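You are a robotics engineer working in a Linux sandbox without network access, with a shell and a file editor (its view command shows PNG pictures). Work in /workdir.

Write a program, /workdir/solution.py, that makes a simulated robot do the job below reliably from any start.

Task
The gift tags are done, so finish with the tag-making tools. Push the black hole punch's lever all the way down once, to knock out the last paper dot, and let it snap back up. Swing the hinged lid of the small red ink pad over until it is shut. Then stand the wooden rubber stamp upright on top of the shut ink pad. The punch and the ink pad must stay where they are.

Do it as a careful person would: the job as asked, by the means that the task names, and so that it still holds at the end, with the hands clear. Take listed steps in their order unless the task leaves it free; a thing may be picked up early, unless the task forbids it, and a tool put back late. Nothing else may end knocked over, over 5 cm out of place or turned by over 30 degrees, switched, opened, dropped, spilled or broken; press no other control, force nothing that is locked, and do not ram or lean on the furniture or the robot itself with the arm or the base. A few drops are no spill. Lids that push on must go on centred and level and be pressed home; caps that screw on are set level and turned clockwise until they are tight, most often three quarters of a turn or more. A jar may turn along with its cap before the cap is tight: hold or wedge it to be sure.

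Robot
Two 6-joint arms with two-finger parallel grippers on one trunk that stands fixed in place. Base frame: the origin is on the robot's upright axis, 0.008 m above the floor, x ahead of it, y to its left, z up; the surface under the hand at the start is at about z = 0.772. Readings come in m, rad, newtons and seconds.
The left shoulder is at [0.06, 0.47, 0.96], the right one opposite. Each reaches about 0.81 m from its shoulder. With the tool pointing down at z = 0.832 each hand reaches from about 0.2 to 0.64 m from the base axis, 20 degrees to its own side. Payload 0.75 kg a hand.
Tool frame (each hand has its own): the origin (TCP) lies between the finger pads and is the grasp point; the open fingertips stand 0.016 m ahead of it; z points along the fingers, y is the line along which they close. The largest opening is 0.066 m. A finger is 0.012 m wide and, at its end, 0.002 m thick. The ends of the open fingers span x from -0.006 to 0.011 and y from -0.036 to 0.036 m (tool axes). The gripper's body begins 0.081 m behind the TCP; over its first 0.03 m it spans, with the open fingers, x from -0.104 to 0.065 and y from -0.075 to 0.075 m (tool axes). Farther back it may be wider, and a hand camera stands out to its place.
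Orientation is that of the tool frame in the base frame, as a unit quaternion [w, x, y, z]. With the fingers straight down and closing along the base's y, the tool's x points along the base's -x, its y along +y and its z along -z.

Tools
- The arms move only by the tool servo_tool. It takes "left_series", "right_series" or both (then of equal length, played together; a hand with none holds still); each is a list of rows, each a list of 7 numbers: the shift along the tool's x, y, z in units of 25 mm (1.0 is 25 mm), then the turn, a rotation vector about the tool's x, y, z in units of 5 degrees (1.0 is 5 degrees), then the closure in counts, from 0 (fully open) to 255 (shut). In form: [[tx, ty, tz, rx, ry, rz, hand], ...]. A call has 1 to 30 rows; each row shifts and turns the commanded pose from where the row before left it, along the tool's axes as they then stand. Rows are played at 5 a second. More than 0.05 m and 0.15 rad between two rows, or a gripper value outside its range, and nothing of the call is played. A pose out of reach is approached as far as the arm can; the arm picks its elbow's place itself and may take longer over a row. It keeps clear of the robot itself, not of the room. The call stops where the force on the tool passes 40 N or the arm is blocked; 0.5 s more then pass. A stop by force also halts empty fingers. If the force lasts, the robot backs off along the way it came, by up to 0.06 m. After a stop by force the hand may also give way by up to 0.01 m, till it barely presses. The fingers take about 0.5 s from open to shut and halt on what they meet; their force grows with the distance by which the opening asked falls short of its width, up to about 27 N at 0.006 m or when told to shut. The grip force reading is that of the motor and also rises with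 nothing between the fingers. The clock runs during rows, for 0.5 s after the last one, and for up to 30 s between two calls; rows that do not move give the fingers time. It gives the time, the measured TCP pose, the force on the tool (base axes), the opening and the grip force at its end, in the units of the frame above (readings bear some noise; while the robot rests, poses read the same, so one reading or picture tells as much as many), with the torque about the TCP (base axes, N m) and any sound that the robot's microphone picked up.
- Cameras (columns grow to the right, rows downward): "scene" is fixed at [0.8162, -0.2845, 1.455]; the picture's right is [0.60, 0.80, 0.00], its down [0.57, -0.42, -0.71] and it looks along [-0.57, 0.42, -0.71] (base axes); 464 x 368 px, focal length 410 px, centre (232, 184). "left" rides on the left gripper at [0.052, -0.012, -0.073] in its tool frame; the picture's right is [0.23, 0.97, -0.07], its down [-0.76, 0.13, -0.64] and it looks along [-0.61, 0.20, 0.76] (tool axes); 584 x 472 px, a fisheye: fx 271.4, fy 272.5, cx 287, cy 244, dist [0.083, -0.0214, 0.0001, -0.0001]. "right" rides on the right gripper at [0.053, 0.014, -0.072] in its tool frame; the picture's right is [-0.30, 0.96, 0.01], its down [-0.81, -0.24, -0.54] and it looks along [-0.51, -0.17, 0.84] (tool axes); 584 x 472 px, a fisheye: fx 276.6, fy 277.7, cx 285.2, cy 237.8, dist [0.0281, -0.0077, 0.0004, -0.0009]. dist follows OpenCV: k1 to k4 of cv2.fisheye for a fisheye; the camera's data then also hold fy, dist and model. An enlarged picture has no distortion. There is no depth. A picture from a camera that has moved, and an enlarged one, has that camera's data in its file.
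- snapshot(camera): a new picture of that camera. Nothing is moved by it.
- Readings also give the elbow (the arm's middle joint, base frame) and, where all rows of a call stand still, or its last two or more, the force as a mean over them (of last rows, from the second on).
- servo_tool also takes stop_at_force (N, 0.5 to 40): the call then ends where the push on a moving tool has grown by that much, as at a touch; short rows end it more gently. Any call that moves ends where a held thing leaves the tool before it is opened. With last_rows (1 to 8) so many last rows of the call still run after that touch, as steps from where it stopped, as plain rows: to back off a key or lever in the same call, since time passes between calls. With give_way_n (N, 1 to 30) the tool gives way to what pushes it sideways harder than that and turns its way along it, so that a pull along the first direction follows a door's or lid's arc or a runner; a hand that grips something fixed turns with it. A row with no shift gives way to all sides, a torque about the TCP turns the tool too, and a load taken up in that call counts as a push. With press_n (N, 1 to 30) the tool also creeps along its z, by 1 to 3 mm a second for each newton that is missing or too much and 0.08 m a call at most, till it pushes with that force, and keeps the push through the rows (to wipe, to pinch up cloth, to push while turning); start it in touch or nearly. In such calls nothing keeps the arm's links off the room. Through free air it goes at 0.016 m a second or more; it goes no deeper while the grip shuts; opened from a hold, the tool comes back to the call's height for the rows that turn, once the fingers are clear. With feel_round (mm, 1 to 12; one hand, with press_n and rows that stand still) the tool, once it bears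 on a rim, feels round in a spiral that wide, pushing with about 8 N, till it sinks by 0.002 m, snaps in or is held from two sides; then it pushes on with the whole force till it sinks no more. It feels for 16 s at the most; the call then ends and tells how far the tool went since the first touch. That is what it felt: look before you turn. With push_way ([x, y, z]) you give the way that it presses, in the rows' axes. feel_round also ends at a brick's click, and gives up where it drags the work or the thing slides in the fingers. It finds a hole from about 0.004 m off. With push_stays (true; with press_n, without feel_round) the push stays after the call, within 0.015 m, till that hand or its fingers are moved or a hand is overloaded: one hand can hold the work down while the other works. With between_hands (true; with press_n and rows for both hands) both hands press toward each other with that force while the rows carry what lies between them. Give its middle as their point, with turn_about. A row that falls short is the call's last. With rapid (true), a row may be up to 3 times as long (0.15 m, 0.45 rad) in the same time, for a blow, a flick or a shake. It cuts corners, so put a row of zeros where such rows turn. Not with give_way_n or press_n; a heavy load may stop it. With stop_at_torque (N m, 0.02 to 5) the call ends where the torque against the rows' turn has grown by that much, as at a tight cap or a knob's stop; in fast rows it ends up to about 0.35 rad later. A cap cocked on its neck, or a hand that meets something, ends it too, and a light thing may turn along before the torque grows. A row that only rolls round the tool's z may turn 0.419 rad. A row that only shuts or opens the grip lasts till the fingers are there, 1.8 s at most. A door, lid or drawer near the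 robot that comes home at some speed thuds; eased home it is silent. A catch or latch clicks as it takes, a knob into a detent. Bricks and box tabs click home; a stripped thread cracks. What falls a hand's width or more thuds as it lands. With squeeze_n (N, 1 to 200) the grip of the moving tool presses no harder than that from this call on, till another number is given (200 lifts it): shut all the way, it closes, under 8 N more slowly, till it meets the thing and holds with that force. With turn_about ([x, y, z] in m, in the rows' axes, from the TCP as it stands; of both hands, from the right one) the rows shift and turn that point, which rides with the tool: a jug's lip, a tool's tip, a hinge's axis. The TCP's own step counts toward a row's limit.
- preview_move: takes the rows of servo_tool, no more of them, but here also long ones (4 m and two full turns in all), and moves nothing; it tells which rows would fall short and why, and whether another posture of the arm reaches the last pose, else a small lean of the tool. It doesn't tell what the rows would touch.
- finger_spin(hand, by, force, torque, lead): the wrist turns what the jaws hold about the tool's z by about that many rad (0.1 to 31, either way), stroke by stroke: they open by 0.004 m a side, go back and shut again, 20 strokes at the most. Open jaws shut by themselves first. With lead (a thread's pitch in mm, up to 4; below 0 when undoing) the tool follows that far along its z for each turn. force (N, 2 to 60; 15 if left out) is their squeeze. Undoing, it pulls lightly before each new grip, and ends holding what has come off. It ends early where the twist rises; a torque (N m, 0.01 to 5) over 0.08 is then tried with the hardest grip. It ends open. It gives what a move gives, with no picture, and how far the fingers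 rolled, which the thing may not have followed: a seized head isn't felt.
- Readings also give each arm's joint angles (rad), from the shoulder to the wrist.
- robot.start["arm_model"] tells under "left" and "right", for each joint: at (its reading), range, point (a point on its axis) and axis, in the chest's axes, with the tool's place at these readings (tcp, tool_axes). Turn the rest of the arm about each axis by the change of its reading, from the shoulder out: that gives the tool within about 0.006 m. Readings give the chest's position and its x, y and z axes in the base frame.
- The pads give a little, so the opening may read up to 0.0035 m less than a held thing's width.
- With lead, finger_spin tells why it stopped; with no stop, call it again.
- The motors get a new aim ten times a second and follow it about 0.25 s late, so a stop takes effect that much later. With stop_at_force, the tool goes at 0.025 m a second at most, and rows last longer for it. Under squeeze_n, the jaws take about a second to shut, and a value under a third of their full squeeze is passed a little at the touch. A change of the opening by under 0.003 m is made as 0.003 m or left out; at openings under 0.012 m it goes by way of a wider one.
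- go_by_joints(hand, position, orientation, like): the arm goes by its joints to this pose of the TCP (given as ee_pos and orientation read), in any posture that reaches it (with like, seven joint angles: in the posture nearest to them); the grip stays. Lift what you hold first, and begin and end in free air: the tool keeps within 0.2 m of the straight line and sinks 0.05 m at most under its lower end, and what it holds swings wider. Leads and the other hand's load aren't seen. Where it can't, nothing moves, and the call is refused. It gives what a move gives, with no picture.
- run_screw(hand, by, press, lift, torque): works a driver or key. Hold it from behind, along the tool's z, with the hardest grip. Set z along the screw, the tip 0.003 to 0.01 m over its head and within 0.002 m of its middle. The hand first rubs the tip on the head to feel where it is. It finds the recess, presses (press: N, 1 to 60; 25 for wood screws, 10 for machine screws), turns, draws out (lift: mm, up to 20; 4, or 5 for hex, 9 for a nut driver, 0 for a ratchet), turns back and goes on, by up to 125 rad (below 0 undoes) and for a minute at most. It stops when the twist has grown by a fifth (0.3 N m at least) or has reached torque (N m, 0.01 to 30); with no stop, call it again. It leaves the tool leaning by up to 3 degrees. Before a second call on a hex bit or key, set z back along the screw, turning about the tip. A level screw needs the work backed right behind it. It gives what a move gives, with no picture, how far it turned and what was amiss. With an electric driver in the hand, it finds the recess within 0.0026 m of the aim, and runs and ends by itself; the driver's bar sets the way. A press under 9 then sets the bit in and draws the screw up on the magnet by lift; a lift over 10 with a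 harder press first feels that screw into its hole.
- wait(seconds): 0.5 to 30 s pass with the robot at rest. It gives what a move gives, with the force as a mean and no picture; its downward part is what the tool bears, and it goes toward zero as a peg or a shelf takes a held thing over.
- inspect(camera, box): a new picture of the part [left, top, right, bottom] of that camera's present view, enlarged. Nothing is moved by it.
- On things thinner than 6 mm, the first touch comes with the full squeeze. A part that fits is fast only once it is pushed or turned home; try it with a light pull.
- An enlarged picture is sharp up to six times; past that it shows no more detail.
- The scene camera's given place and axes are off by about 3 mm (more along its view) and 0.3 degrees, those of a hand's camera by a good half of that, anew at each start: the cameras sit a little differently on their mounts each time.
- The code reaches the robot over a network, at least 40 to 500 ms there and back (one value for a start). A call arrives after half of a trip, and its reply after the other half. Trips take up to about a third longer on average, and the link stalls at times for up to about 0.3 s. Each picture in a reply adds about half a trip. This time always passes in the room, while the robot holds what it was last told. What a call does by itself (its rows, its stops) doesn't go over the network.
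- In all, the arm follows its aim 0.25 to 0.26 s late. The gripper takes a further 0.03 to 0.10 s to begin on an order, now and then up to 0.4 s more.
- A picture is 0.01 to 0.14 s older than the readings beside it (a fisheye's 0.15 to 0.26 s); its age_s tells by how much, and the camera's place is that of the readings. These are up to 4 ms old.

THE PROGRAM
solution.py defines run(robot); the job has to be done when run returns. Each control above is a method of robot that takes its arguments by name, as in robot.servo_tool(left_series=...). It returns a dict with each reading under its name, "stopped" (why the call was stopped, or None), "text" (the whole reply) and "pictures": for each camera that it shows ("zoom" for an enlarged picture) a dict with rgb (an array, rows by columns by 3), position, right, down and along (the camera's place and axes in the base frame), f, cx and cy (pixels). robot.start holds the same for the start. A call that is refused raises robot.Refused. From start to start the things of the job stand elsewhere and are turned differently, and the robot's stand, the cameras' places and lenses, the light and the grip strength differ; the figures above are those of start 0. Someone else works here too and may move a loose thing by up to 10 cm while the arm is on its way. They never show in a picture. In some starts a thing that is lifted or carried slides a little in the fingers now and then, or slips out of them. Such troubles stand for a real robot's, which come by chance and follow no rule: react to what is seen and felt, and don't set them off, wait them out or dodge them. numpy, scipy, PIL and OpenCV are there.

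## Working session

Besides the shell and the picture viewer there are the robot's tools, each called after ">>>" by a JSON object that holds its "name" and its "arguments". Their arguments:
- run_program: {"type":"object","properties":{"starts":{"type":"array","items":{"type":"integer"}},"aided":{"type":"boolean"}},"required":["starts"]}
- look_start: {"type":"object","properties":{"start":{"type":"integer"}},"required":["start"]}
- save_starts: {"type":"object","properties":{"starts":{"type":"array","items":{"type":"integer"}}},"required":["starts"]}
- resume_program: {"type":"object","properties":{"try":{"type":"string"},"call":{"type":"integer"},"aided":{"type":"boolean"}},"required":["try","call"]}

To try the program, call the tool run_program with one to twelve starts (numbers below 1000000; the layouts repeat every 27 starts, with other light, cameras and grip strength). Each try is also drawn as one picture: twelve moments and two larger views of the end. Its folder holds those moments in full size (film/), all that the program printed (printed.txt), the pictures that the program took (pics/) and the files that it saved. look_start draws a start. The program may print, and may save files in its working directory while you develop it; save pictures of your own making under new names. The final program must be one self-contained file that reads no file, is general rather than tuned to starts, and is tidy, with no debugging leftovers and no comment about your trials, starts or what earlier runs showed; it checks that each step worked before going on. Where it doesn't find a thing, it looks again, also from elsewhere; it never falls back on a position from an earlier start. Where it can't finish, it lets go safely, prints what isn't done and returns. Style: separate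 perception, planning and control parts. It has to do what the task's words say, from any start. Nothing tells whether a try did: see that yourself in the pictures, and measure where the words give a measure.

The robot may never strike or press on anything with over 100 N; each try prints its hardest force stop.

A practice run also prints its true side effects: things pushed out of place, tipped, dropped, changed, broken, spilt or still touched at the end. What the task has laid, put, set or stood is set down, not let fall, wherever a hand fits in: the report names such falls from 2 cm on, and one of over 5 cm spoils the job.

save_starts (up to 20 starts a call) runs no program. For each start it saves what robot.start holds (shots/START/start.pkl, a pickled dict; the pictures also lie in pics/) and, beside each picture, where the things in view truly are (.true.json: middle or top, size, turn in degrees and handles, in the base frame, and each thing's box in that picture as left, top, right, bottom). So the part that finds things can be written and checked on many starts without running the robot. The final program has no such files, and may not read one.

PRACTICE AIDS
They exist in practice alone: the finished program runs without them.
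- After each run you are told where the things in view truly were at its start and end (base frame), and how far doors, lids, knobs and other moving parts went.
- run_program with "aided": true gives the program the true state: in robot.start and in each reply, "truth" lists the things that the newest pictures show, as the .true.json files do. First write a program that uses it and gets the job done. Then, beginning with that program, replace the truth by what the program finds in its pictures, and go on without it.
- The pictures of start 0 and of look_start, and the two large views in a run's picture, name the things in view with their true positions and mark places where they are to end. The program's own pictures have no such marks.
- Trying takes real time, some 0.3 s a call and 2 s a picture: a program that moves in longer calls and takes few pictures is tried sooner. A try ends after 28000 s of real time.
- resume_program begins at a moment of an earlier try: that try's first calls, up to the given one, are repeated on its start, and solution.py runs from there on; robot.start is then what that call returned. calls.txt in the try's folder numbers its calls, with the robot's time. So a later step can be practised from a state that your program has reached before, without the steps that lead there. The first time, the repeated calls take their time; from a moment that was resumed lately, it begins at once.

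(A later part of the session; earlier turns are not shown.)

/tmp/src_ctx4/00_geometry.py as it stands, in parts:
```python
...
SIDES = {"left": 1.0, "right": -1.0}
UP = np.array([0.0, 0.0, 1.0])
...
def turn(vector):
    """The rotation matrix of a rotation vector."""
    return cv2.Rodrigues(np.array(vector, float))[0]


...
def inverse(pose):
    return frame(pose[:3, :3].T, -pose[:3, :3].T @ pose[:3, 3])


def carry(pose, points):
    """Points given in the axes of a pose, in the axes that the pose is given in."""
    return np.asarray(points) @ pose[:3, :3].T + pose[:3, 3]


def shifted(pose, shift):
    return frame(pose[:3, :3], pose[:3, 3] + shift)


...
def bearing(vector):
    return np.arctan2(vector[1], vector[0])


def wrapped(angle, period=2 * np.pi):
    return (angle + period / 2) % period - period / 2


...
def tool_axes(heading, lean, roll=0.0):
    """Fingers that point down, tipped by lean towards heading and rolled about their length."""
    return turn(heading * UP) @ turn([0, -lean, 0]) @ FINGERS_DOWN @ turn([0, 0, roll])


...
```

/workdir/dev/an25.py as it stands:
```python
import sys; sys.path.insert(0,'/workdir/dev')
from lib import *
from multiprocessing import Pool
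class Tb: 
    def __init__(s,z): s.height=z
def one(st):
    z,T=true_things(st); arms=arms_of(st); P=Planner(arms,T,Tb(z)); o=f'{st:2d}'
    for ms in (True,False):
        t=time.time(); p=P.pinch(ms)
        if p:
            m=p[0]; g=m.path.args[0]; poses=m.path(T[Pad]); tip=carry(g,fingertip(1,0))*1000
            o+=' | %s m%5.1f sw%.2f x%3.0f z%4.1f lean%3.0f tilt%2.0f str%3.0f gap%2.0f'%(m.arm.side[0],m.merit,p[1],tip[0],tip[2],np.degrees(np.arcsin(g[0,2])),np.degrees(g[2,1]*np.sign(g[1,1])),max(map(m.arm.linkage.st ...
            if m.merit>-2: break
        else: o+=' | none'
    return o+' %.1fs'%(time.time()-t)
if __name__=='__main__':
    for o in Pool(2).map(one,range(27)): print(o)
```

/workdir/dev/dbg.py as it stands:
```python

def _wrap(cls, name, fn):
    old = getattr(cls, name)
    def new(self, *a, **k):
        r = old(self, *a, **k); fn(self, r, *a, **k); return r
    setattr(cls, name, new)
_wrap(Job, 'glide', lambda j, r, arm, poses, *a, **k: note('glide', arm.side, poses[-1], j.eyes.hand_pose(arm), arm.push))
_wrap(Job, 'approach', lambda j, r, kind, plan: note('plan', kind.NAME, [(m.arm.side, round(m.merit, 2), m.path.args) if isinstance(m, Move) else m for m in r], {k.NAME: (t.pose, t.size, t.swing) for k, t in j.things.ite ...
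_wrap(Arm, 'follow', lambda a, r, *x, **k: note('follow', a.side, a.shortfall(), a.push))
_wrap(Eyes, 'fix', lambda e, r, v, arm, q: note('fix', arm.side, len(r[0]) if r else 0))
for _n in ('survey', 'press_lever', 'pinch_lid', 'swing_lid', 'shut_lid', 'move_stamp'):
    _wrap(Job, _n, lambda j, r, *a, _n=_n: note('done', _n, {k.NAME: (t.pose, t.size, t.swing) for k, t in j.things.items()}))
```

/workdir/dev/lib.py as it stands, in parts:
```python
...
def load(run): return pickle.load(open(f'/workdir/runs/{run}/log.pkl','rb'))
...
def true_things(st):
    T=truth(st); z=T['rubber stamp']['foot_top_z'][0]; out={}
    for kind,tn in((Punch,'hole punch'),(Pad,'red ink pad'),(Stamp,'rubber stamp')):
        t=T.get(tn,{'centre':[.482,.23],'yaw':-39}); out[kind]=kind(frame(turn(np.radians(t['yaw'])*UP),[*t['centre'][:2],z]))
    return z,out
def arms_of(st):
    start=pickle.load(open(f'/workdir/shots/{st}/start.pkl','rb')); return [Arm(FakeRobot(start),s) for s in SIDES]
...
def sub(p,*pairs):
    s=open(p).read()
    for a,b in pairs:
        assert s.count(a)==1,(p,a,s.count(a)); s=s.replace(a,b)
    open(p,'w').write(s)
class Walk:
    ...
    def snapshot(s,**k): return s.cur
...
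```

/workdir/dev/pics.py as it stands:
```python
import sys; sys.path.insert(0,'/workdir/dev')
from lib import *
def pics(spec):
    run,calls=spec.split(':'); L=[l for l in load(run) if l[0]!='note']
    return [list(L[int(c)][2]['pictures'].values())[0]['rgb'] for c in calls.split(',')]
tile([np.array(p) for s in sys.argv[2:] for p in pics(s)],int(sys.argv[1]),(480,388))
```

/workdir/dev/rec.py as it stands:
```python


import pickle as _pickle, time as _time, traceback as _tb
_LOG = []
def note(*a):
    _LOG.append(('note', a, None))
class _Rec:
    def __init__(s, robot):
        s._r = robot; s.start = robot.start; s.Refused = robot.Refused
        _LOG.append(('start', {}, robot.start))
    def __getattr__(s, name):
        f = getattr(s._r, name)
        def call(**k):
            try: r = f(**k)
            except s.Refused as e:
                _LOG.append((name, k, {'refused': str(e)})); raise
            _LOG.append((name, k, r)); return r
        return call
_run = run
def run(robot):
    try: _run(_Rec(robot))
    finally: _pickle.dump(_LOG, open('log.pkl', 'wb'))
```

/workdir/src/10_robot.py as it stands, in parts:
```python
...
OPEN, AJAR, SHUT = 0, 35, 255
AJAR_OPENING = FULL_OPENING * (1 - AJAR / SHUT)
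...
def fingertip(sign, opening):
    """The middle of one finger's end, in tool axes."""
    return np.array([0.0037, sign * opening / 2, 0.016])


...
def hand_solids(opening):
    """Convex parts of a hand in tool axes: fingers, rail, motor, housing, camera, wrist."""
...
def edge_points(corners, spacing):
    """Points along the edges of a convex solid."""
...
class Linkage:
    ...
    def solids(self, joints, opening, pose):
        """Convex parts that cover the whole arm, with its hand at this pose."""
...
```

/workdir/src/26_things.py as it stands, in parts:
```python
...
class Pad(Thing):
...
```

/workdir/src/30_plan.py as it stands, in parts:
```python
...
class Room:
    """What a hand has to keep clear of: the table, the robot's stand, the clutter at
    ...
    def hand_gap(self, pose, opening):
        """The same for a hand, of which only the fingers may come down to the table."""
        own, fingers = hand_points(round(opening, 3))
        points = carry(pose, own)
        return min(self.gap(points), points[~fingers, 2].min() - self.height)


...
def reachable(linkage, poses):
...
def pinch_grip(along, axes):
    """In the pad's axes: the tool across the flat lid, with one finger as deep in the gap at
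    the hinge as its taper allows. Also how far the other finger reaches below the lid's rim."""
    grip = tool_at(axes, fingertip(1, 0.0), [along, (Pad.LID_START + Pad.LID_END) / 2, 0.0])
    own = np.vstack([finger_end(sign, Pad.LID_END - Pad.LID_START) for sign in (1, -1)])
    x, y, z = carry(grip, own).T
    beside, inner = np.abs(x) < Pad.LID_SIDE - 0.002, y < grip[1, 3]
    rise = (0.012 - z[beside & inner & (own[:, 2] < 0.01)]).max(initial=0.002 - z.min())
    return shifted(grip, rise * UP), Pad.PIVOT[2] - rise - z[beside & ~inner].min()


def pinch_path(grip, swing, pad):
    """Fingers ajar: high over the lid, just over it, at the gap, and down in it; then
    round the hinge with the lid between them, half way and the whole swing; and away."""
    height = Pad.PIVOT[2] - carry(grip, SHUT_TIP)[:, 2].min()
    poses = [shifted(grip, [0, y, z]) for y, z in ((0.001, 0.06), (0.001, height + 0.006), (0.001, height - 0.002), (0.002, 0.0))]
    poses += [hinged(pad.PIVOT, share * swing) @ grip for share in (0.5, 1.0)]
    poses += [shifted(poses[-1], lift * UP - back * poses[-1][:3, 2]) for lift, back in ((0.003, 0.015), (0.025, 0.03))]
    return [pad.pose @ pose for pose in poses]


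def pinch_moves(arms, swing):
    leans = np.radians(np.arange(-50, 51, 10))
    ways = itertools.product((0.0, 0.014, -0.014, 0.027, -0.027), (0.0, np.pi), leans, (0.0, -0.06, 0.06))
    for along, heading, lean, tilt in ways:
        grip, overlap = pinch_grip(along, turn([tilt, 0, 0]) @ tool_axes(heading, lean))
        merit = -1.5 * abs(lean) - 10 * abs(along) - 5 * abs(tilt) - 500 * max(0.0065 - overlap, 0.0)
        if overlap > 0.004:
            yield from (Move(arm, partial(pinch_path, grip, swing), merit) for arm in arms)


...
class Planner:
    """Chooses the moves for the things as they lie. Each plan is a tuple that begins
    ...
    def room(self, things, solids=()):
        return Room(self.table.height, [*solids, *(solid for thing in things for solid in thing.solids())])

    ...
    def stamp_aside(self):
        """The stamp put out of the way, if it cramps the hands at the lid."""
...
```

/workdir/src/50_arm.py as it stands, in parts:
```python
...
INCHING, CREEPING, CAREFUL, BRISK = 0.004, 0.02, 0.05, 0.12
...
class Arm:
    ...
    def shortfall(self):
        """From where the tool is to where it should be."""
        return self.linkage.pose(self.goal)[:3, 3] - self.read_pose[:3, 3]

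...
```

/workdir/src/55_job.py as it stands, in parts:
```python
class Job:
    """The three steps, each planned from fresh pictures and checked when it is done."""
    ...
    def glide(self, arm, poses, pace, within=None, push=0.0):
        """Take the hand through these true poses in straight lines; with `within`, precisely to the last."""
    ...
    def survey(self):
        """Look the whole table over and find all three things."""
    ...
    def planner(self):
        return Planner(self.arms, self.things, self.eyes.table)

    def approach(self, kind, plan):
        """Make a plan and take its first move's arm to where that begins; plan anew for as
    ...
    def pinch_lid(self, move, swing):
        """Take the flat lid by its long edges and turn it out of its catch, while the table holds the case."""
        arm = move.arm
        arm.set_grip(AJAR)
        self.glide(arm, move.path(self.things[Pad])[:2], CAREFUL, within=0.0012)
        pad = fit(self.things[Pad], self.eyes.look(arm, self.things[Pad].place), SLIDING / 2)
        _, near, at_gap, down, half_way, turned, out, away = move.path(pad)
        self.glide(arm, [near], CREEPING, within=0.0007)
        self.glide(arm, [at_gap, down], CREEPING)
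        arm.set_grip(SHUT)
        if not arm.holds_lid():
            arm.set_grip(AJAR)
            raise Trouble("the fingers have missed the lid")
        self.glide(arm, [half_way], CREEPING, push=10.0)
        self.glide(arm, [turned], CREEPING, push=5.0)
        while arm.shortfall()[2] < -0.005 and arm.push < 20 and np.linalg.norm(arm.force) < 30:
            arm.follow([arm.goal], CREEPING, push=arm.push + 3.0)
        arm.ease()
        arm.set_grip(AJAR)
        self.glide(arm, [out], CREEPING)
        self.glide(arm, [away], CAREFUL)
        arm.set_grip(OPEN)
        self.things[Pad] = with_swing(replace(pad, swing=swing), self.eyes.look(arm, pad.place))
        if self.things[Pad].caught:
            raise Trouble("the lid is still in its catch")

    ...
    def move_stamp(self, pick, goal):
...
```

```bash
cd /workdir && cat > dev/padmove.py <<'E'
import sys; sys.path.insert(0,'/workdir/dev')
from lib import *
import os
for run in sorted(os.listdir('/workdir/runs')):
    if not any(run.startswith(a) for a in sys.argv[1:]): continue
    L=load(run); i=-1; P0=None; o=run
    for l in L:
        if l[0]!='note': i+=1; continue
        n=l[1]
        if (n[0]=='plan' and n[1]=='ink pad') or (n[0]=='done' and n[1] in('pinch_lid','shut_lid')):
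            P,_,sw=n[-1]['ink pad']
            if P0 is None: P0=P
            D=inverse(P0)@P; o+=' | %d %s %.0f,%.0f y%.0f s%.0f'%(i,n[1][:5],*D[:2,3]*1000,np.degrees(wrapped(bearing(D[:,0]),np.pi)),np.degrees(sw))
    print(o)
E
python3 dev/padmove.py 027; python3 dev/tl.py 027_start41 72 112
```

```text
027_start15 | 51 ink p 0,0 y0 s0 | 75 pinch 2,1 y-0 s23 | 79 ink p 2,1 y-0 s23 | 133 shut_ 2,-2 y-3 s180
027_start17 | 69 ink p 0,0 y0 s0 | 89 pinch -12,-4 y1 s23 | 95 ink p -12,-3 y1 s23 | 150 shut_ -12,-5 y2 s180
027_start24 | 50 ink p 0,0 y0 s0 | 69 pinch 2,-0 y0 s32 | 74 ink p 2,-0 y1 s32 | 131 shut_ 3,2 y3 s180
027_start3 | 50 ink p 0,0 y-0 s0 | 73 pinch -5,-0 y-0 s17 | 77 ink p -6,0 y-2 s17 | 128 shut_ -6,-2 y5 s180
027_start41 | 70 ink p 0,0 y0 s0 | 93 pinch 24,13 y9 s16 | 97 ink p 24,13 y9 s16 | 157 shut_ 24,12 y8 s180

72 t144 r n10 z817.6 F[-4 -3  4] w56    short [2.71 0.19 2.63] push 0
73 t146 r n4 z819.0 F[-11 -10   3] w56    short [0.31 0.59 1.23] push 0
74 t147 r n4 z824.9 F[-2 -2 -8] w56    short [-0.49 -0.91 -4.67] push 0
75 t149 r n4 z820.1 F[4 4 4] w56    short [0.31 0.69 0.13] push 0
76 snapshot right
77 inspect scene   fix 91
78 t151 r n4 z819.4 F[-7 -5  3] w56    short [0.37 1.32 0.82] push 0
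79 t152 r n4 z819.2 F[-15 -15   2] w56    short [0.27 0.12 1.02] push 0
80 t153 r n4 z822.0 F[ 0 -1 -8] w56    short [-0.63 -0.08 -1.78] push 0
81 t155 r n4 z824.0 F[18 16 -6] w56    short [-0.13 -1.48 -3.78] push 0
82 t156 r n4 z820.2 F[1 1 4] w56    short [ 0.47 -0.38  0.02] push 0
83 t158 r n8 z808.9 F[-2 -2  7] w56    short [ 0.06 -0.36 -2.76] push 0
84 t160 r n3 z808.7 F[1 1 7] w52 
85 t165 r n23 z812.5 F[-11 -14  12] w51    short [-1.87 -0.57 -1.86] push 10
86 t169 r n19 z816.9 F[-11 -12   8] w51    short [-1.32 -2.18 -2.23] push 5
87 t170 r n4 z817.1 F[-2 -2  5] w51    short [-1.42 -2.68 -2.43] push 0
88 t172 r n3 z818.3 F[-3 -4  5] w57 
89 t174 r n8 z829.2 F[16 18 -8] w57    short [-1.93 -1.03  0.54] push 0
90 t176 r n7 z865.7 F[14 19 -5] w57    short [-2.22 -1.68 -1.9 ] push 0
91 t177 r n3 z865.6 F[13 16 -5] w66 
92 snapshot right
93 inspect scene   fix 143
== pinch_lid
94 t188 r n27 z902.4 F[12  7 -7] w66    short [-0.01 -2.99 -0.7 ] push 0
95 snapshot right
96 inspect scene   fix 166
97 inspect scene
== plan ink pad [('right', np.float64(-0.44)), ('left', np.float64(-1.23))]
98 t191 l n3 z1039.4 F[ 6 -6  1] w0 
99 t198 l n30 z863.4 F[-9 13  5] w0 
100 t198 l n1 z863.4 F[-8 13  5] w0    short [ 1.45 -0.66 -0.28] push 0
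101 snapshot left   fix 56
102 t201 l n9 z821.7 F[-9 13  6] w0    short [ 1.59 -0.38 -0.68] push 0
103 t202 l n4 z820.7 F[-10  14   6] w0    short [0.19 0.32 0.32] push 0
104 t204 l n6 z813.5 F[-8 12  7] w0    short [-0.43  0.43 -0.54] push 0
105 t206 l n6 z812.2 F[-5 10 13] w0    short [-1.13  0.83  0.76] push 10
106 t209 r n12 z840.7 F[-3 -1  5] w66    short [-2.23 -0.43 -1.46] push 0
107 t210 r n4 z840.2 F[3 2 3] w66    short [-2.13 -0.33 -0.96] push 0
108 t212 r n4 z839.6 F[12  8 -8] w66    short [-0.03 -1.13 -0.36] push 0
109 snapshot right
110 inspect scene   fix 115
111 t214 r n6 z832.2 F[-2 -2  5] w66    short [-0.01 -0.61 -1.04] push 0
112 t215 r n4 z831.9 F[1 1 4] w66    short [-0.31 -0.61 -0.74] push 0
```

```bash
cd /workdir && cat > dev/steps.py <<'E'
import sys; sys.path.insert(0,'/workdir/dev')
from lib import *
run,a,b,n=sys.argv[1],int(sys.argv[2]),int(sys.argv[3]),int(sys.argv[4])
A=load(run); L=[l for l in A if l[0]!='note']
calls=[L[i][1] for i in range(a,b+1) if L[i][0]=='servo_tool']
open('/workdir/solution.py','w').write(f'''
import numpy as np
CALLS={calls!r}
def tell(robot,cam):
    z=robot.snapshot(camera=cam)
    T={{t['name']:t for t in (z['truth']['things'] if isinstance(z['truth'],dict) else z['truth'])}}
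    lid,pad=T.get('ink pad lid',{{}}),T.get('red ink pad',{{}})
    print(lid.get('now'),*[round(v*1000) for v in pad.get('centre',[0])],pad.get('yaw'),end='; ')
def run(robot):
    for n,c in enumerate(CALLS):
        key=list(c)[0]; rows=c[key]; k={n} if len(rows)<12 else 30
        for i in range(0,len(rows),k): robot.servo_tool(**{{key:rows[i:i+k]}}); tell(robot,key[:-7])
        print()
'''+open('/workdir/dev/rec.py').read())
E
python3 dev/steps.py 027_start41 83 91 3
```

```text
(no output)
```

>>> {"name": "resume_program", "arguments": {"try": "027_start41", "call": 82, "aided": true}}

```text
start 41: the program ran to its end; ended at 183 s after 32 calls; force stops 0; side effects: none; picture: runs/028_start41/film.png
truly, at the start (base frame, m): hole punch lever middle [0.437, 0.191, 0.839], turned to -0.0 degrees (shut 0.0, open 16.0); ink pad lid middle [0.555, -0.026, 0.795], turned to -0.0 degrees (shut 0.0, open 180.0); rubber stamp middle [0.466, -0.1, 0.823], turned 38.0 degrees; red ink pad middle [0.519, 0.018, 0.792], turned -141.0 degrees; hole punch middle [0.447, 0.19, 0.802], turned -97.0 degrees; greeting card middle [0.593, 0.235, 0.785], turned -77.0 degrees; foam tape roll middle [0.616, 0.064, 0.789], turned -88.0 degrees; paper hat cutout middle [0.596, -0.019, 0.785], turned 103.0 degrees; fox card middle [0.608, -0.074, 0.785], turned -52.0 degrees; frosted paper sprig middle [0.627, -0.094, 0.784], turned 47.0 degrees; patterned paper sheet middle [0.604, 0.409, 0.785], its own corners [[0.542, 0.476, 0.785], [0.537, 0.346, 0.784], [0.667, 0.342, 0.785], [0.672, 0.472, 0.784]], 100% lying open; paper poinsettia middle [0.633, 0.0, 0.784], turned 65.0 degrees; plywood sledge shape middle [0.63, -0.003, 0.787], turned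 72.0 degrees; paper poinsettia middle [0.65, 0.016, 0.785], turned -13.0 degrees; paper deer cutout middle [0.65, -0.112, 0.785], turned 25.0 degrees; paper baubles cutout middle [0.647, -0.037, 0.786], turned -129.0 degrees
truly, at the end (base frame, m): hole punch lever middle [0.437, 0.191, 0.839], turned to -0.0 degrees (shut 0.0, open 16.0); ink pad lid middle [0.549, -0.03, 0.802], turned to 15.5 degrees (shut 0.0, open 180.0); rubber stamp middle [0.319, -0.067, 0.823], turned 1.0 degrees; red ink pad middle [0.514, 0.013, 0.792], turned -142.0 degrees; paper hat cutout middle [0.596, -0.019, 0.785], turned 103.0 degrees; fox card middle [0.608, -0.074, 0.785], turned -52.0 degrees; plywood sledge shape middle [0.63, -0.003, 0.787], turned 72.0 degrees; frosted paper sprig middle [0.627, -0.094, 0.784], turned 47.0 degrees; paper poinsettia middle [0.633, 0.0, 0.784], turned 65.0 degrees; paper baubles cutout middle [0.647, -0.037, 0.786], turned -129.0 degrees; foam tape roll middle [0.616, 0.064, 0.789], turned -88.0 degrees; paper poinsettia middle [0.65, 0.016, 0.785], turned -13.0 degrees; paper deer cutout middle [0.65, -0.112, 0.785], turned 25.0 degrees; paper snowball cutout middle [0.665, -0.025, 0.785], turned 14.0 degrees; paper poinsettia middle [0.665, -0.005, 0.785], turned 1.0 degrees; paper leaf middle [0.676, -0.052, 0.785], turned -81.0 degrees
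truly, parts that move: hole punch lever turns from 0 (shut) to 16 (open) degrees: -0 at the start, -0 to 16 on the way, -0 at the end; ink pad lid turns from 0 (shut) to 180 (open) degrees: -0 at the start, -0 to 22.4 on the way, 15.5 at the end
-0.0 519 18 792 -141.0; -0.0 520 19 792 -141.0; -0.0 520 19 792 -141.0; 
-0.0 522 17 792 -141.0; 
15.6 522 19 795 -142.0; 
21.4 521 19 793 -141.0; 
21.7 521 19 792 -141.0; 21.7 521 19 792 -141.0; 
22.4 522 21 793 -142.0; 
19.7 516 19 797 -142.0; 18.5 512 18 802 -142.0; 15.5 514 13 792 -142.0; 
15.5 514 13 792 -142.0; 15.5 514 13 792 -142.0; 15.5 514 13 792 -142.0; 
15.5 514 13 792 -142.0;
```

```bash
cd /workdir && python3 dev/pics.py 3 028_start41:16,18,22
```

```text
(no output)
```

View /workdir/v/a.png

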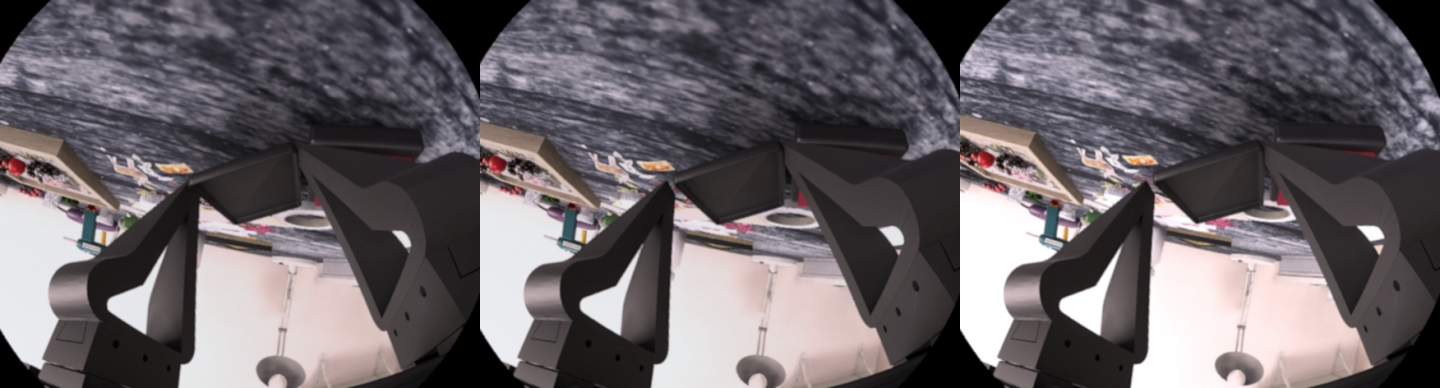

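```bash
cd /workdir && cat dev/piece.py; for r in 24 15 3 17; do python3 dev/tl.py 027_start$r 0 999 | grep -B12 "== pinch_lid" | grep -E "w5[0-9]" | tail -8 | cut -c1-80 | sed -n '1p;4,6p'; echo; done
```

```text
import sys; sys.path.insert(0,'/workdir/dev')
from lib import *
run,call,n=sys.argv[1],int(sys.argv[2]),int(sys.argv[3])
A=load(run); L=[l for l in A if l[0]!='note']
P=[l[1][3]['ink pad'][0] for l in A if l[0]=='note' and l[1][0]=='plan'][0]
px=View(L[0][2]['pictures']['scene']).project(carry(P,[0,0.045,0.015])); f=L[0][2]['pictures']['scene']['f']
r=0.075*f/np.linalg.norm(P[:3,3]-L[0][2]['pictures']['scene']['position'])
box=[int(v) for v in np.clip([*(px-r),*(px+r)],0,[464,368,464,368])]
key=list(L[call][1])[0]
open('/workdir/solution.py','w').write(f'''
import numpy as np
ROWS={L[call][1][key]!r}
def run(robot):
    for i in range(0,len(ROWS),{n}):
        r=robot.servo_tool({key}=ROWS[i:i+{n}])
        z=robot.inspect(camera="scene",box={box}); s=robot.snapshot(camera="{key[:-7]}")
        T={{t['name']:t for t in (z['truth']['things'] if isinstance(z['truth'],dict) else z['truth'])}}
        lid,pad=T.get('ink pad lid',{{}}),T.get('red ink pad',{{}})
        print(lid.get('now'),pad.get('centre',[0])[:2],pad.get('yaw'),end='; ')
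'''+open('/workdir/dev/rec.py').read())
59 t117 l n7 z799.3 F[-14  13   3] w57    short [ 0.17  0.28 -0.18] push 0
62 t128 l n20 z804.0 F[ 13 -14  -5] w51    short [ 0.04 -0.65  0.35] push 5
63 t130 l n4 z805.6 F[ 11 -12  -8] w51    short [-0.06  1.65 -1.25] push 0
64 t131 l n3 z805.8 F[ 5 -6  2] w57 

65 t124 l n8 z810.8 F[ 2 -2  6] w57    short [ 1.66  1.28 -0.69] push 0
68 t135 l n19 z819.0 F[-8 10  5] w51    short [ 0.36 -0.94  0.08] push 5
69 t136 l n4 z819.4 F[-18  20   1] w51    short [ 0.26 -0.64 -0.32] push 0
70 t139 l n3 z820.8 F[-5  6  1] w57 

63 t134 l n7 z808.8 F[ 2 -3  7] w57    short [-0.99  0.93 -3.74] push 0
66 t145 l n19 z820.7 F[-9 13 11] w51    short [-1.59  1.72 -3.56] push 5
67 t146 l n4 z820.9 F[-4  8  6] w51    short [-1.69  1.82 -3.76] push 0
68 t149 l n3 z822.0 F[-2  5  0] w57 

79 t163 r n7 z805.1 F[-13 -21   6] w57    short [-2.88 -2.21 -5.22] push 0
82 t174 r n20 z814.7 F[ 9 15 -2] w51    short [-0.86 -0.05 -4.27] push 5
83 t175 r n4 z815.1 F[ 9 15 -7] w51    short [-0.96  0.05 -4.67] push 0
84 t178 r n3 z816.4 F[-2 -4  1] w57 
```

```bash
cd /workdir && python3 - <<'E'
import sys; sys.path.insert(0,'/workdir/dev')
from lib import sub
sub('src/30_plan.py',
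('''    x, y, z = carry(grip, own).T
    beside, inner = np.abs(x) < Pad.LID_SIDE - 0.002, y < grip[1, 3]
    rise = (0.012 - z[beside & inner & (own[:, 2] < 0.01)]).max(initial=0.002 - z.min())
    return shifted(grip, rise * UP), Pad.PIVOT[2] - rise - z[beside & ~inner].min()
''','''    _, y, z = carry(grip, own).T
    inner, thick = y < grip[1, 3], own[:, 2] < 0.011
    rise = Pad.CASE[:, 2].max() - z[inner & thick].min()
    return shifted(grip, rise * UP), Pad.PIVOT[2] - rise - z[~inner].min()
'''),
('((0.003, 0.015), (0.025, 0.03))','((0.007, 0.003), (0.025, 0.03))'),
('(0.0, 0.014, -0.014, 0.027, -0.027)','(0.0, 0.012, -0.012, 0.024, -0.024)'),
('500 * max(0.0065 - overlap, 0.0)','500 * max(0.006 - overlap, 0.0)'),
('if overlap > 0.004:','if overlap > 0.0034:'))
sub('src/55_job.py',
('''        self.glide(arm, [half_way], CREEPING, push=10.0)
        self.glide(arm, [turned], CREEPING, push=5.0)
''','''        self.glide(arm, [half_way, turned], CREEPING, push=4.0)
'''),
('self.glide(arm, [out], CREEPING)','self.glide(arm, [out], INCHING)'))
E
cat > dev/x_pinch2.py <<'E'

def tell(robot, arm, tag):
    z=robot.snapshot(camera=arm.side)
    T={t['name']:t for t in (z['truth']['things'] if isinstance(z['truth'],dict) else z['truth'])}
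    lid,pad=T.get('ink pad lid',{}),T.get('red ink pad',{})
    c=np.array(pad.get('centre',[0,0,0]))*1000; tell.c=getattr(tell,'c',c)
    print('%s %.0f'%(tag,lid.get('now',-99)),*(c-tell.c).round().astype(int),'w%.1f s%.1f'%(arm.opening*1000,arm.shortfall()[2]*1000),end='; ')
def run(robot):
    j = Job(robot); j.survey()
    if j.planner().stamp_aside(): j.move_stamp(*j.approach(Stamp, Planner.stamp_aside))
    m, sw = j.approach(Pad, Planner.pinch); g=m.path.args[0]
    print('x%.0f lean%.0f tilt%.0f'%(carry(g,fingertip(1,0))[0]*1000,np.degrees(np.arcsin(g[0,2])),np.degrees(g[2,1]*np.sign(g[1,1]))),sw)
    _wrap(Job,'glide',lambda j,r,arm,*a,**k: k.get('within',0)>0.001 or tell(robot,arm,'g'))
    _wrap(Arm,'set_grip',lambda arm,r,c: c==SHUT and tell(robot,arm,'S'))
    j.pinch_lid(m, sw); print('seen %.0f'%np.degrees(j.things[Pad].swing))
E
export OMP_NUM_THREADS=1 OPENBLAS_NUM_THREADS=1; python3 dev/an25.py | grep -E "none|m -[2-9]"; bash dev/mk.sh dev/dbg.py dev/x_pinch2.py
```

```text
 3 | none | none 0.2s
 4 | l m -2.5 sw0.38 x  0 z 8.0 lean 10 tilt 0 str554 gap 4 | l m -2.5 sw0.38 x  0 z 8.0 lean 10 tilt 0 str554 gap 4 0.2s
13 | none | none 0.1s
14 | r m -3.9 sw0.38 x-24 z 9.0 lean-30 tilt-3 str591 gap11 | r m -1.3 sw0.38 x  0 z10.4 lean-40 tilt-3 str535 gap26 0.1s
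15 | l m -2.0 sw0.38 x  0 z 8.0 lean 10 tilt 0 str565 gap 9 0.3s
17 | r m -4.4 sw0.38 x 24 z10.7 lean 40 tilt-3 str583 gap 7 | r m -2.0 sw0.38 x-24 z10.7 lean 40 tilt-3 str562 gap22 0.2s
26 | none | none 0.1s
```

>>> {"name": "run_program", "arguments": {"starts": [24,41,17,30,36,47], "aided": true}}

```text
start 24: the program ran to its end; ended at 116 s after 60 calls; force stops 0; side effects: none; picture: runs/029_start24/film.png
truly, at the start (base frame, m): hole punch lever middle [0.458, 0.152, 0.831], turned to -0.0 degrees (shut 0.0, open 16.0); ink pad lid middle [0.452, 0.039, 0.787], turned to -0.0 degrees (shut 0.0, open 180.0); rubber stamp middle [0.406, -0.189, 0.816], turned 105.0 degrees; red ink pad middle [0.396, 0.045, 0.785], turned -97.0 degrees; hole punch middle [0.465, 0.145, 0.794], turned -133.0 degrees; fox card middle [0.571, -0.138, 0.777], turned -68.0 degrees; paper hat cutout middle [0.591, -0.102, 0.778], turned 127.0 degrees; frosted paper sprig middle [0.616, -0.168, 0.777], turned 41.0 degrees; plywood sledge shape middle [0.631, -0.077, 0.779], turned 65.0 degrees; paper poinsettia middle [0.634, -0.074, 0.777], turned 58.0 degrees; foam tape roll middle [0.624, -0.009, 0.781], turned -95.0 degrees; paper baubles cutout middle [0.643, -0.113, 0.778], turned -135.0 degrees; paper deer cutout middle [0.638, -0.188, 0.778], turned 19.0 degrees; paper poinsettia middle [0.652, -0.06, 0.777], turned -19.0 degrees; paper poinsettia middle [0.665, -0.083, 0.777], turned -6.0 degrees; small paper poinsettia middle [0.673, -0.103, 0.778], turned 83.0 degrees
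truly, at the end (base frame, m): hole punch lever middle [0.458, 0.152, 0.831], turned to -0.0 degrees (shut 0.0, open 16.0); ink pad lid middle [0.449, 0.038, 0.798], turned to 21.6 degrees (shut 0.0, open 180.0); rubber stamp middle [0.406, -0.189, 0.816], turned 105.0 degrees; red ink pad middle [0.394, 0.045, 0.785], turned -97.0 degrees; hole punch middle [0.465, 0.145, 0.794], turned -133.0 degrees; foam tape roll middle [0.624, -0.009, 0.781], turned -95.0 degrees; paper hat cutout middle [0.591, -0.102, 0.778], turned 127.0 degrees; greeting card middle [0.63, 0.163, 0.777], turned -105.0 degrees; paper poinsettia middle [0.634, -0.074, 0.777], turned 58.0 degrees; fox card middle [0.571, -0.138, 0.777], turned -68.0 degrees; plywood sledge shape middle [0.631, -0.077, 0.779], turned 65.0 degrees; paper poinsettia middle [0.652, -0.06, 0.777], turned -19.0 degrees; paper baubles cutout middle [0.643, -0.113, 0.778], turned -135.0 degrees; paper poinsettia middle [0.665, -0.083, 0.777], turned -6.0 degrees; paper snowball cutout middle [0.663, -0.103, 0.777], turned 7.0 degrees; small paper poinsettia middle [0.673, -0.103, 0.778], turned 83.0 degrees
truly, parts that move: hole punch lever turns from 0 (shut) to 16 (open) degrees: -0 at the start, -0 to -0 on the way, -0 at the end; ink pad lid turns from 0 (shut) to 180 (open) degrees: -0 at the start, -0 to 23.4 on the way, 21.6 at the end
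x0 lean10 tilt-0 0.38
g -0 0 0 0 w57.1 s0.5; g -0 0 0 0 w57.1 s-0.6; S -0 2 0 0 w51.2 s-0.6; g 23 -1 0 1 w51.2 s-0.2; g 22 -2 0 0 w57.1 s3.6; g 22 -2 0 0 w57.1 s0.9; seen 31

start 41: the program ran to its end; ended at 138 s after 72 calls; force stops 0; side effects: none; picture: runs/029_start41/film.png
truly, at the start (base frame, m): hole punch lever middle [0.437, 0.191, 0.839], turned to -0.0 degrees (shut 0.0, open 16.0); ink pad lid middle [0.555, -0.026, 0.795], turned to -0.0 degrees (shut 0.0, open 180.0); rubber stamp middle [0.466, -0.1, 0.823], turned 38.0 degrees; red ink pad middle [0.519, 0.018, 0.792], turned -141.0 degrees; hole punch middle [0.447, 0.19, 0.802], turned -97.0 degrees; greeting card middle [0.593, 0.235, 0.785], turned -77.0 degrees; foam tape roll middle [0.616, 0.064, 0.789], turned -88.0 degrees; paper hat cutout middle [0.596, -0.019, 0.785], turned 103.0 degrees; fox card middle [0.608, -0.074, 0.785], turned -52.0 degrees; frosted paper sprig middle [0.627, -0.094, 0.784], turned 47.0 degrees; patterned paper sheet middle [0.604, 0.409, 0.785], its own corners [[0.542, 0.476, 0.785], [0.537, 0.346, 0.784], [0.667, 0.342, 0.785], [0.672, 0.472, 0.784]], 100% lying open; paper poinsettia middle [0.633, 0.0, 0.784], turned 65.0 degrees; plywood sledge shape middle [0.63, -0.003, 0.787], turned 72.0 degrees; paper poinsettia middle [0.65, 0.016, 0.785], turned -13.0 degrees; paper deer cutout middle [0.65, -0.112, 0.785], turned 25.0 degrees; paper baubles cutout middle [0.647, -0.037, 0.786], turned -129.0 degrees
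truly, at the end (base frame, m): hole punch lever middle [0.437, 0.191, 0.839], turned to -0.0 degrees (shut 0.0, open 16.0); ink pad lid middle [0.554, -0.026, 0.804], turned to 19.1 degrees (shut 0.0, open 180.0); rubber stamp middle [0.317, -0.065, 0.823], turned 3.0 degrees; red ink pad middle [0.519, 0.017, 0.792], turned -141.0 degrees; paper hat cutout middle [0.596, -0.019, 0.785], turned 103.0 degrees; fox card middle [0.608, -0.074, 0.785], turned -52.0 degrees; plywood sledge shape middle [0.63, -0.003, 0.787], turned 72.0 degrees; paper poinsettia middle [0.633, 0.0, 0.784], turned 65.0 degrees; paper baubles cutout middle [0.647, -0.037, 0.786], turned -129.0 degrees; frosted paper sprig middle [0.627, -0.094, 0.784], turned 47.0 degrees; foam tape roll middle [0.616, 0.064, 0.789], turned -88.0 degrees; paper poinsettia middle [0.65, 0.016, 0.785], turned -13.0 degrees; paper snowball cutout middle [0.665, -0.025, 0.785], turned 14.0 degrees; paper poinsettia middle [0.665, -0.005, 0.785], turned 1.0 degrees; paper deer cutout middle [0.65, -0.112, 0.785], turned 25.0 degrees; small paper poinsettia middle [0.677, -0.023, 0.785], turned 90.0 degrees
truly, parts that move: hole punch lever turns from 0 (shut) to 16 (open) degrees: -0 at the start, -0 to -0 on the way, -0 at the end; ink pad lid turns from 0 (shut) to 180 (open) degrees: -0 at the start, -0 to 22.8 on the way, 19.1 at the end
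x0 lean-40 tilt-3 0.38
g -0 0 0 0 w56.5 s-0.1; g -0 0 0 0 w56.5 s-2.6; S -0 3 -1 1 w50.8 s-3.0; g 23 0 -1 2 w51.3 s-0.2; g 19 0 -1 0 w57.2 s-3.3; g 19 0 -1 0 w57.2 s-4.1; seen 29

start 17: the program ran to its end; ended at 146 s after 76 calls; force stops 0; side effects: none; picture: runs/029_start17/film.png
truly, at the start (base frame, m): hole punch lever middle [0.453, 0.209, 0.842], turned to -0.0 degrees (shut 0.0, open 16.0); ink pad lid middle [0.507, -0.018, 0.795], turned to -0.0 degrees (shut 0.0, open 180.0); rubber stamp middle [0.414, -0.074, 0.823], turned 177.0 degrees; red ink pad middle [0.502, -0.074, 0.792], turned -6.0 degrees; fox card middle [0.557, -0.154, 0.785], turned -60.0 degrees; hole punch middle [0.464, 0.21, 0.803], turned -82.0 degrees; frosted paper sprig middle [0.611, -0.1, 0.784], turned 44.0 degrees; paper deer cutout middle [0.634, -0.119, 0.785], turned 22.0 degrees; paper hat cutout middle [0.576, -0.014, 0.785], turned 127.0 degrees; clear wrapper middle [0.584, -0.428, 0.789], its own corners [[0.55, -0.423, 0.784], [0.557, -0.448, 0.784], [0.617, -0.426, 0.784], [0.613, -0.412, 0.785]], 72% lying open; paper baubles cutout middle [0.636, -0.044, 0.785], turned -132.0 degrees; plywood sledge shape middle [0.621, -0.009, 0.786], turned 68.0 degrees; paper leaf middle [0.661, -0.075, 0.785], turned -37.0 degrees; paper poinsettia middle [0.624, -0.006, 0.784], turned 61.0 degrees; paper leaf sprig middle [0.695, -0.111, 0.785], turned -70.0 degrees; Christmas frame middle [0.709, -0.282, 0.798], turned -88.0 degrees
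truly, at the end (base frame, m): hole punch lever middle [0.453, 0.209, 0.842], turned to -0.0 degrees (shut 0.0, open 16.0); ink pad lid middle [0.507, -0.018, 0.803], turned to 18.2 degrees (shut 0.0, open 180.0); rubber stamp middle [0.322, -0.115, 0.823], turned 180.0 degrees; red ink pad middle [0.501, -0.073, 0.792], turned -5.0 degrees; paper hat cutout middle [0.576, -0.014, 0.785], turned 127.0 degrees; fox card middle [0.557, -0.154, 0.785], turned -60.0 degrees; plywood sledge shape middle [0.621, -0.009, 0.786], turned 68.0 degrees; paper poinsettia middle [0.624, -0.006, 0.784], turned 61.0 degrees; foam tape roll middle [0.611, 0.059, 0.789], turned -92.0 degrees; frosted paper sprig middle [0.611, -0.1, 0.784], turned 44.0 degrees; paper baubles cutout middle [0.636, -0.044, 0.785], turned -132.0 degrees; paper poinsettia middle [0.641, 0.009, 0.785], turned -16.0 degrees; paper snowball cutout middle [0.655, -0.033, 0.784], turned 10.0 degrees; paper deer cutout middle [0.634, -0.119, 0.785], turned 22.0 degrees; paper poinsettia middle [0.655, -0.013, 0.785], turned -3.0 degrees; paper leaf middle [0.638, -0.108, 0.784], turned 74.0 degrees
truly, parts that move: hole punch lever turns from 0 (shut) to 16 (open) degrees: -0 at the start, -0 to -0 on the way, -0 at the end; ink pad lid turns from 0 (shut) to 180 (open) degrees: -0 at the start, -0 to 19.5 on the way, 18.2 at the end
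x-24 lean40 tilt-3 0.38
g -0 0 0 0 w57.0 s-0.5; g -0 0 0 0 w57.0 s0.8; S -0 0 3 1 w51.0 s1.1; g 19 0 0 0 w51.2 s0.6; g 18 -1 1 0 w57.3 s-0.3; g 18 -1 1 0 w57.3 s0.1; seen 19

start 30: the program crashed; ended at 41 s after 26 calls; force stops 0; side effects: none; picture: runs/029_start30/film.png
truly, at the start (base frame, m): hole punch lever middle [0.507, 0.183, 0.846], turned to -0.0 degrees (shut 0.0, open 16.0); ink pad lid middle [0.458, 0.105, 0.799], turned to -0.0 degrees (shut 0.0, open 180.0); rubber stamp middle [0.458, -0.244, 0.827], turned -143.0 degrees; red ink pad middle [0.434, 0.054, 0.796], turned -25.0 degrees; hole punch middle [0.517, 0.18, 0.807], turned -105.0 degrees; fox card middle [0.559, -0.132, 0.789], turned -179.0 degrees; paper hat cutout middle [0.621, -0.055, 0.789], turned 144.0 degrees
truly, at the end (base frame, m): hole punch lever middle [0.507, 0.183, 0.846], turned to -0.0 degrees (shut 0.0, open 16.0); ink pad lid middle [0.458, 0.105, 0.799], turned to -0.0 degrees (shut 0.0, open 180.0); rubber stamp middle [0.458, -0.244, 0.827], turned -143.0 degrees; red ink pad middle [0.434, 0.054, 0.796], turned -25.0 degrees; hole punch middle [0.517, 0.18, 0.807], turned -105.0 degrees
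truly, parts that move: hole punch lever turns from 0 (shut) to 16 (open) degrees: -0 at the start, -0 to -0 on the way, -0 at the end; ink pad lid turns from 0 (shut) to 180 (open) degrees: -0 at the start, -0 to -0 on the way, -0 at the end
Traceback (most recent call last):
  File "solution.py", line 1938, in run
    try: _run(_Rec(robot))
         ~~~~^^^^^^^^^^^^^
  File "solution.py", line 1913, in run
    m, sw = j.approach(Pad, Planner.pinch); g=m.path.args[0]
            ~~~~~~~~~~^^^^^^^^^^^^^^^^^^^^
  File "solution.py", line 1895, in new
    r = old(self, *a, **k); fn(self, r, *a, **k); return r
  File "solution.py", line 1681, in approach
    raise Trouble(f"the hands cannot get at the {kind.NAME}")
<run_path>.Trouble: the hands cannot get at the ink pad

start 36: the program ran to its end; ended at 122 s after 62 calls; force stops 0; side effects: none; picture: runs/029_start36/film.png
truly, at the start (base frame, m): hole punch lever middle [0.424, 0.156, 0.843], turned to -0.0 degrees (shut 0.0, open 16.0); ink pad lid middle [0.46, 0.021, 0.796], turned to -0.0 degrees (shut 0.0, open 180.0); rubber stamp middle [0.343, -0.276, 0.825], turned 22.0 degrees; red ink pad middle [0.47, -0.035, 0.794], turned 10.0 degrees; hole punch middle [0.43, 0.148, 0.805], turned -145.0 degrees; fox card middle [0.549, -0.203, 0.786], turned -75.0 degrees; frosted paper sprig middle [0.605, -0.156, 0.786], turned 45.0 degrees; paper deer cutout middle [0.627, -0.175, 0.787], turned 23.0 degrees; greeting card middle [0.59, 0.167, 0.786], turned -91.0 degrees; paper baubles cutout middle [0.628, -0.1, 0.787], turned -131.0 degrees; paper leaf middle [0.654, -0.131, 0.786], turned -36.0 degrees; foam tape roll middle [0.602, 0.003, 0.79], turned -91.0 degrees; paper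 leaf sprig middle [0.688, -0.165, 0.786], turned -69.0 degrees; paper reindeer cutout middle [0.681, -0.108, 0.787], turned 147.0 degrees; snow flake jar lid middle [0.707, -0.153, 0.792], turned -149.0 degrees; paper poinsettia middle [0.703, -0.104, 0.786], turned -108.0 degrees
truly, at the end (base frame, m): hole punch lever middle [0.424, 0.156, 0.843], turned to -0.0 degrees (shut 0.0, open 16.0); ink pad lid middle [0.464, 0.022, 0.807], turned to 21.3 degrees (shut 0.0, open 180.0); rubber stamp middle [0.343, -0.276, 0.825], turned 22.0 degrees; red ink pad middle [0.473, -0.033, 0.794], turned 10.0 degrees; hole punch middle [0.43, 0.148, 0.805], turned -145.0 degrees; paper hat cutout middle [0.566, -0.081, 0.787], turned 47.0 degrees; foam tape roll middle [0.602, 0.003, 0.79], turned -91.0 degrees; plywood sledge shape middle [0.613, -0.065, 0.788], turned 69.0 degrees; paper poinsettia middle [0.616, -0.062, 0.786], turned 62.0 degrees; paper poinsettia middle [0.633, -0.046, 0.786], turned -15.0 degrees; paper baubles cutout middle [0.628, -0.1, 0.787], turned -131.0 degrees; greeting card middle [0.59, 0.167, 0.786], turned -91.0 degrees; paper poinsettia middle [0.647, -0.068, 0.786], turned -2.0 degrees; fox card middle [0.549, -0.203, 0.786], turned -75.0 degrees; long paper strip middle [0.713, -0.067, 0.789], its own corners [[0.649, 0.016, 0.793], [0.615, -0.03, 0.796], [0.776, -0.151, 0.786], [0.81, -0.104, 0.786]], 100% lying open; large paper poinsettia middle [0.726, 0.001, 0.788], turned 138.0 degrees
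truly, parts that move: hole punch lever turns from 0 (shut) to 16 (open) degrees: -0 at the start, -0 to -0 on the way, -0 at the end; ink pad lid turns from 0 (shut) to 180 (open) degrees: -0 at the start, -0 to 22.9 on the way, 21.3 at the end
x-24 lean30 tilt-3 0.38
g -0 0 0 0 w56.8 s-0.6; g -0 -1 1 0 w56.8 s-1.8; S 0 3 5 0 w51.2 s-1.8; g 23 3 2 1 w51.2 s-1.0; g 21 3 2 0 w57.2 s-1.3; g 21 3 2 0 w57.2 s-0.7; seen 22

start 47: the program ran to its end; ended at 130 s after 58 calls; force stops 0; side effects: none; picture: runs/029_start47/film.png
truly, at the start (base frame, m): hole punch lever middle [0.485, 0.194, 0.842], turned to -0.0 degrees (shut 0.0, open 16.0); ink pad lid middle [0.408, 0.0, 0.798], turned to -0.0 degrees (shut 0.0, open 180.0); rubber stamp middle [0.449, -0.21, 0.826], turned -36.0 degrees; red ink pad middle [0.457, 0.026, 0.795], turned 118.0 degrees; hole punch middle [0.493, 0.189, 0.805], turned -122.0 degrees; fox card middle [0.534, -0.159, 0.788], turned -104.0 degrees
truly, at the end (base frame, m): hole punch lever middle [0.485, 0.194, 0.842], turned to -0.0 degrees (shut 0.0, open 16.0); ink pad lid middle [0.411, -0.001, 0.808], turned to 21.3 degrees (shut 0.0, open 180.0); rubber stamp middle [0.449, -0.21, 0.826], turned -36.0 degrees; red ink pad middle [0.458, 0.027, 0.795], turned 121.0 degrees; hole punch middle [0.493, 0.189, 0.805], turned -122.0 degrees; paper hat cutout middle [0.599, -0.056, 0.788], turned 44.0 degrees; fox card middle [0.534, -0.159, 0.788], turned -104.0 degrees; foam tape roll middle [0.643, 0.031, 0.792], turned -97.0 degrees; plywood sledge shape middle [0.647, -0.037, 0.79], turned 63.0 degrees; paper poinsettia middle [0.65, -0.035, 0.787], turned 56.0 degrees; paper poinsettia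 middle [0.669, -0.022, 0.788], turned -22.0 degrees; paper baubles cutout middle [0.658, -0.074, 0.789], turned -138.0 degrees; frosted paper sprig middle [0.629, -0.128, 0.787], turned 38.0 degrees; paper poinsettia middle [0.681, -0.044, 0.788], turned -8.0 degrees; paper snowball cutout middle [0.678, -0.064, 0.788], turned 5.0 degrees; greeting card middle [0.653, 0.197, 0.787], turned -139.0 degrees
truly, parts that move: hole punch lever turns from 0 (shut) to 16 (open) degrees: -0 at the start, -0 to -0 on the way, -0 at the end; ink pad lid turns from 0 (shut) to 180 (open) degrees: -0 at the start, -0 to 21.4 on the way, 21.3 at the end
x24 lean-10 tilt-0 0.38
g -0 0 0 0 w57.0 s-0.3; g -0 0 0 0 w57.0 s0.0; S -0 -2 0 0 w51.4 s0.1; g 21 1 1 0 w51.4 s0.3; g 21 1 1 0 w57.3 s-4.0; g 21 1 1 0 w57.3 s-5.2; seen 24
```

```bash
cd /workdir && cat > dev/an27.py <<'E'
import sys; sys.path.insert(0,'/workdir/dev')
from lib import *
for st in (3,4,13,26):
    z,T=true_things(st); arms=arms_of(st); pad=T[Pad]; room=Room(z,T[Punch].solids()); R=[]
    for x,h,l,t in itertools.product((0,.014,-.014,.028,-.028),(0,np.pi),range(-55,56,5),(0,-.06,.03,.06)):
        g,ov=pinch_grip(x,turn([t,0,0])@tool_axes(h,np.radians(l)))
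        for arm in arms:
            P=pinch_path(g,0.26,pad); s=max(map(arm.linkage.stretch,P))
            if s<0.615 and ov>0.001:
                parts=[min(room.gap(carry(p,edge_points(sol,.01))) for p in P) for sol in hand_solids(AJAR_OPENING)]
                gap=min(room.hand_gap(p,AJAR_OPENING) for p in P)
                R.append((min((0.592-s)/4,gap-0.003,(ov-0.003)*4)*1000,arm.side,x,round(h),l,t,round(s*1000),round(gap*1000),round(ov*1000,1),int(np.argmin(parts)),reachable(arm.linkage,P)))
    print(st)
    for side in SIDES:
        for r in sorted([r for r in R if r[1]==side])[::-1][:3]: print('  ',*r[1:])
E
python3 dev/an27.py
```

```text
3
   left -0.028 0 50 -0.06 376 7 6.5 0 True
   left -0.028 0 35 0 422 7 4.3 0 True
   left -0.028 0 40 0 407 7 3.9 0 True
4
   left 0.028 0 10 0 566 8 5.6 0 True
   left 0.014 0 5 0.03 576 7 4.1 0 True
   left 0.014 3 -5 0.03 570 7 4.0 1 True
13
   left 0.028 0 25 0.03 585 5 3.2 0 True
   left 0.028 3 -20 0 592 3 4.9 1 False
   left 0.028 0 25 0 581 3 4.9 0 True
   right 0.028 0 35 0.03 607 0 2.6 0 False
   right 0.028 3 -30 0.03 610 -1 2.6 1 False
   right 0.028 0 30 0.03 612 2 2.9 0 False
26
   left -0.028 3 -40 0 570 2 3.5 1 True
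   left -0.028 0 45 0 564 2 3.5 0 True
   left -0.028 0 55 0 545 2 2.7 0 True
   right -0.028 3 -40 0 589 2 3.5 1 True
   right -0.028 0 45 0 584 2 3.5 0 True
   right -0.028 0 55 0 572 2 2.7 0 True
```

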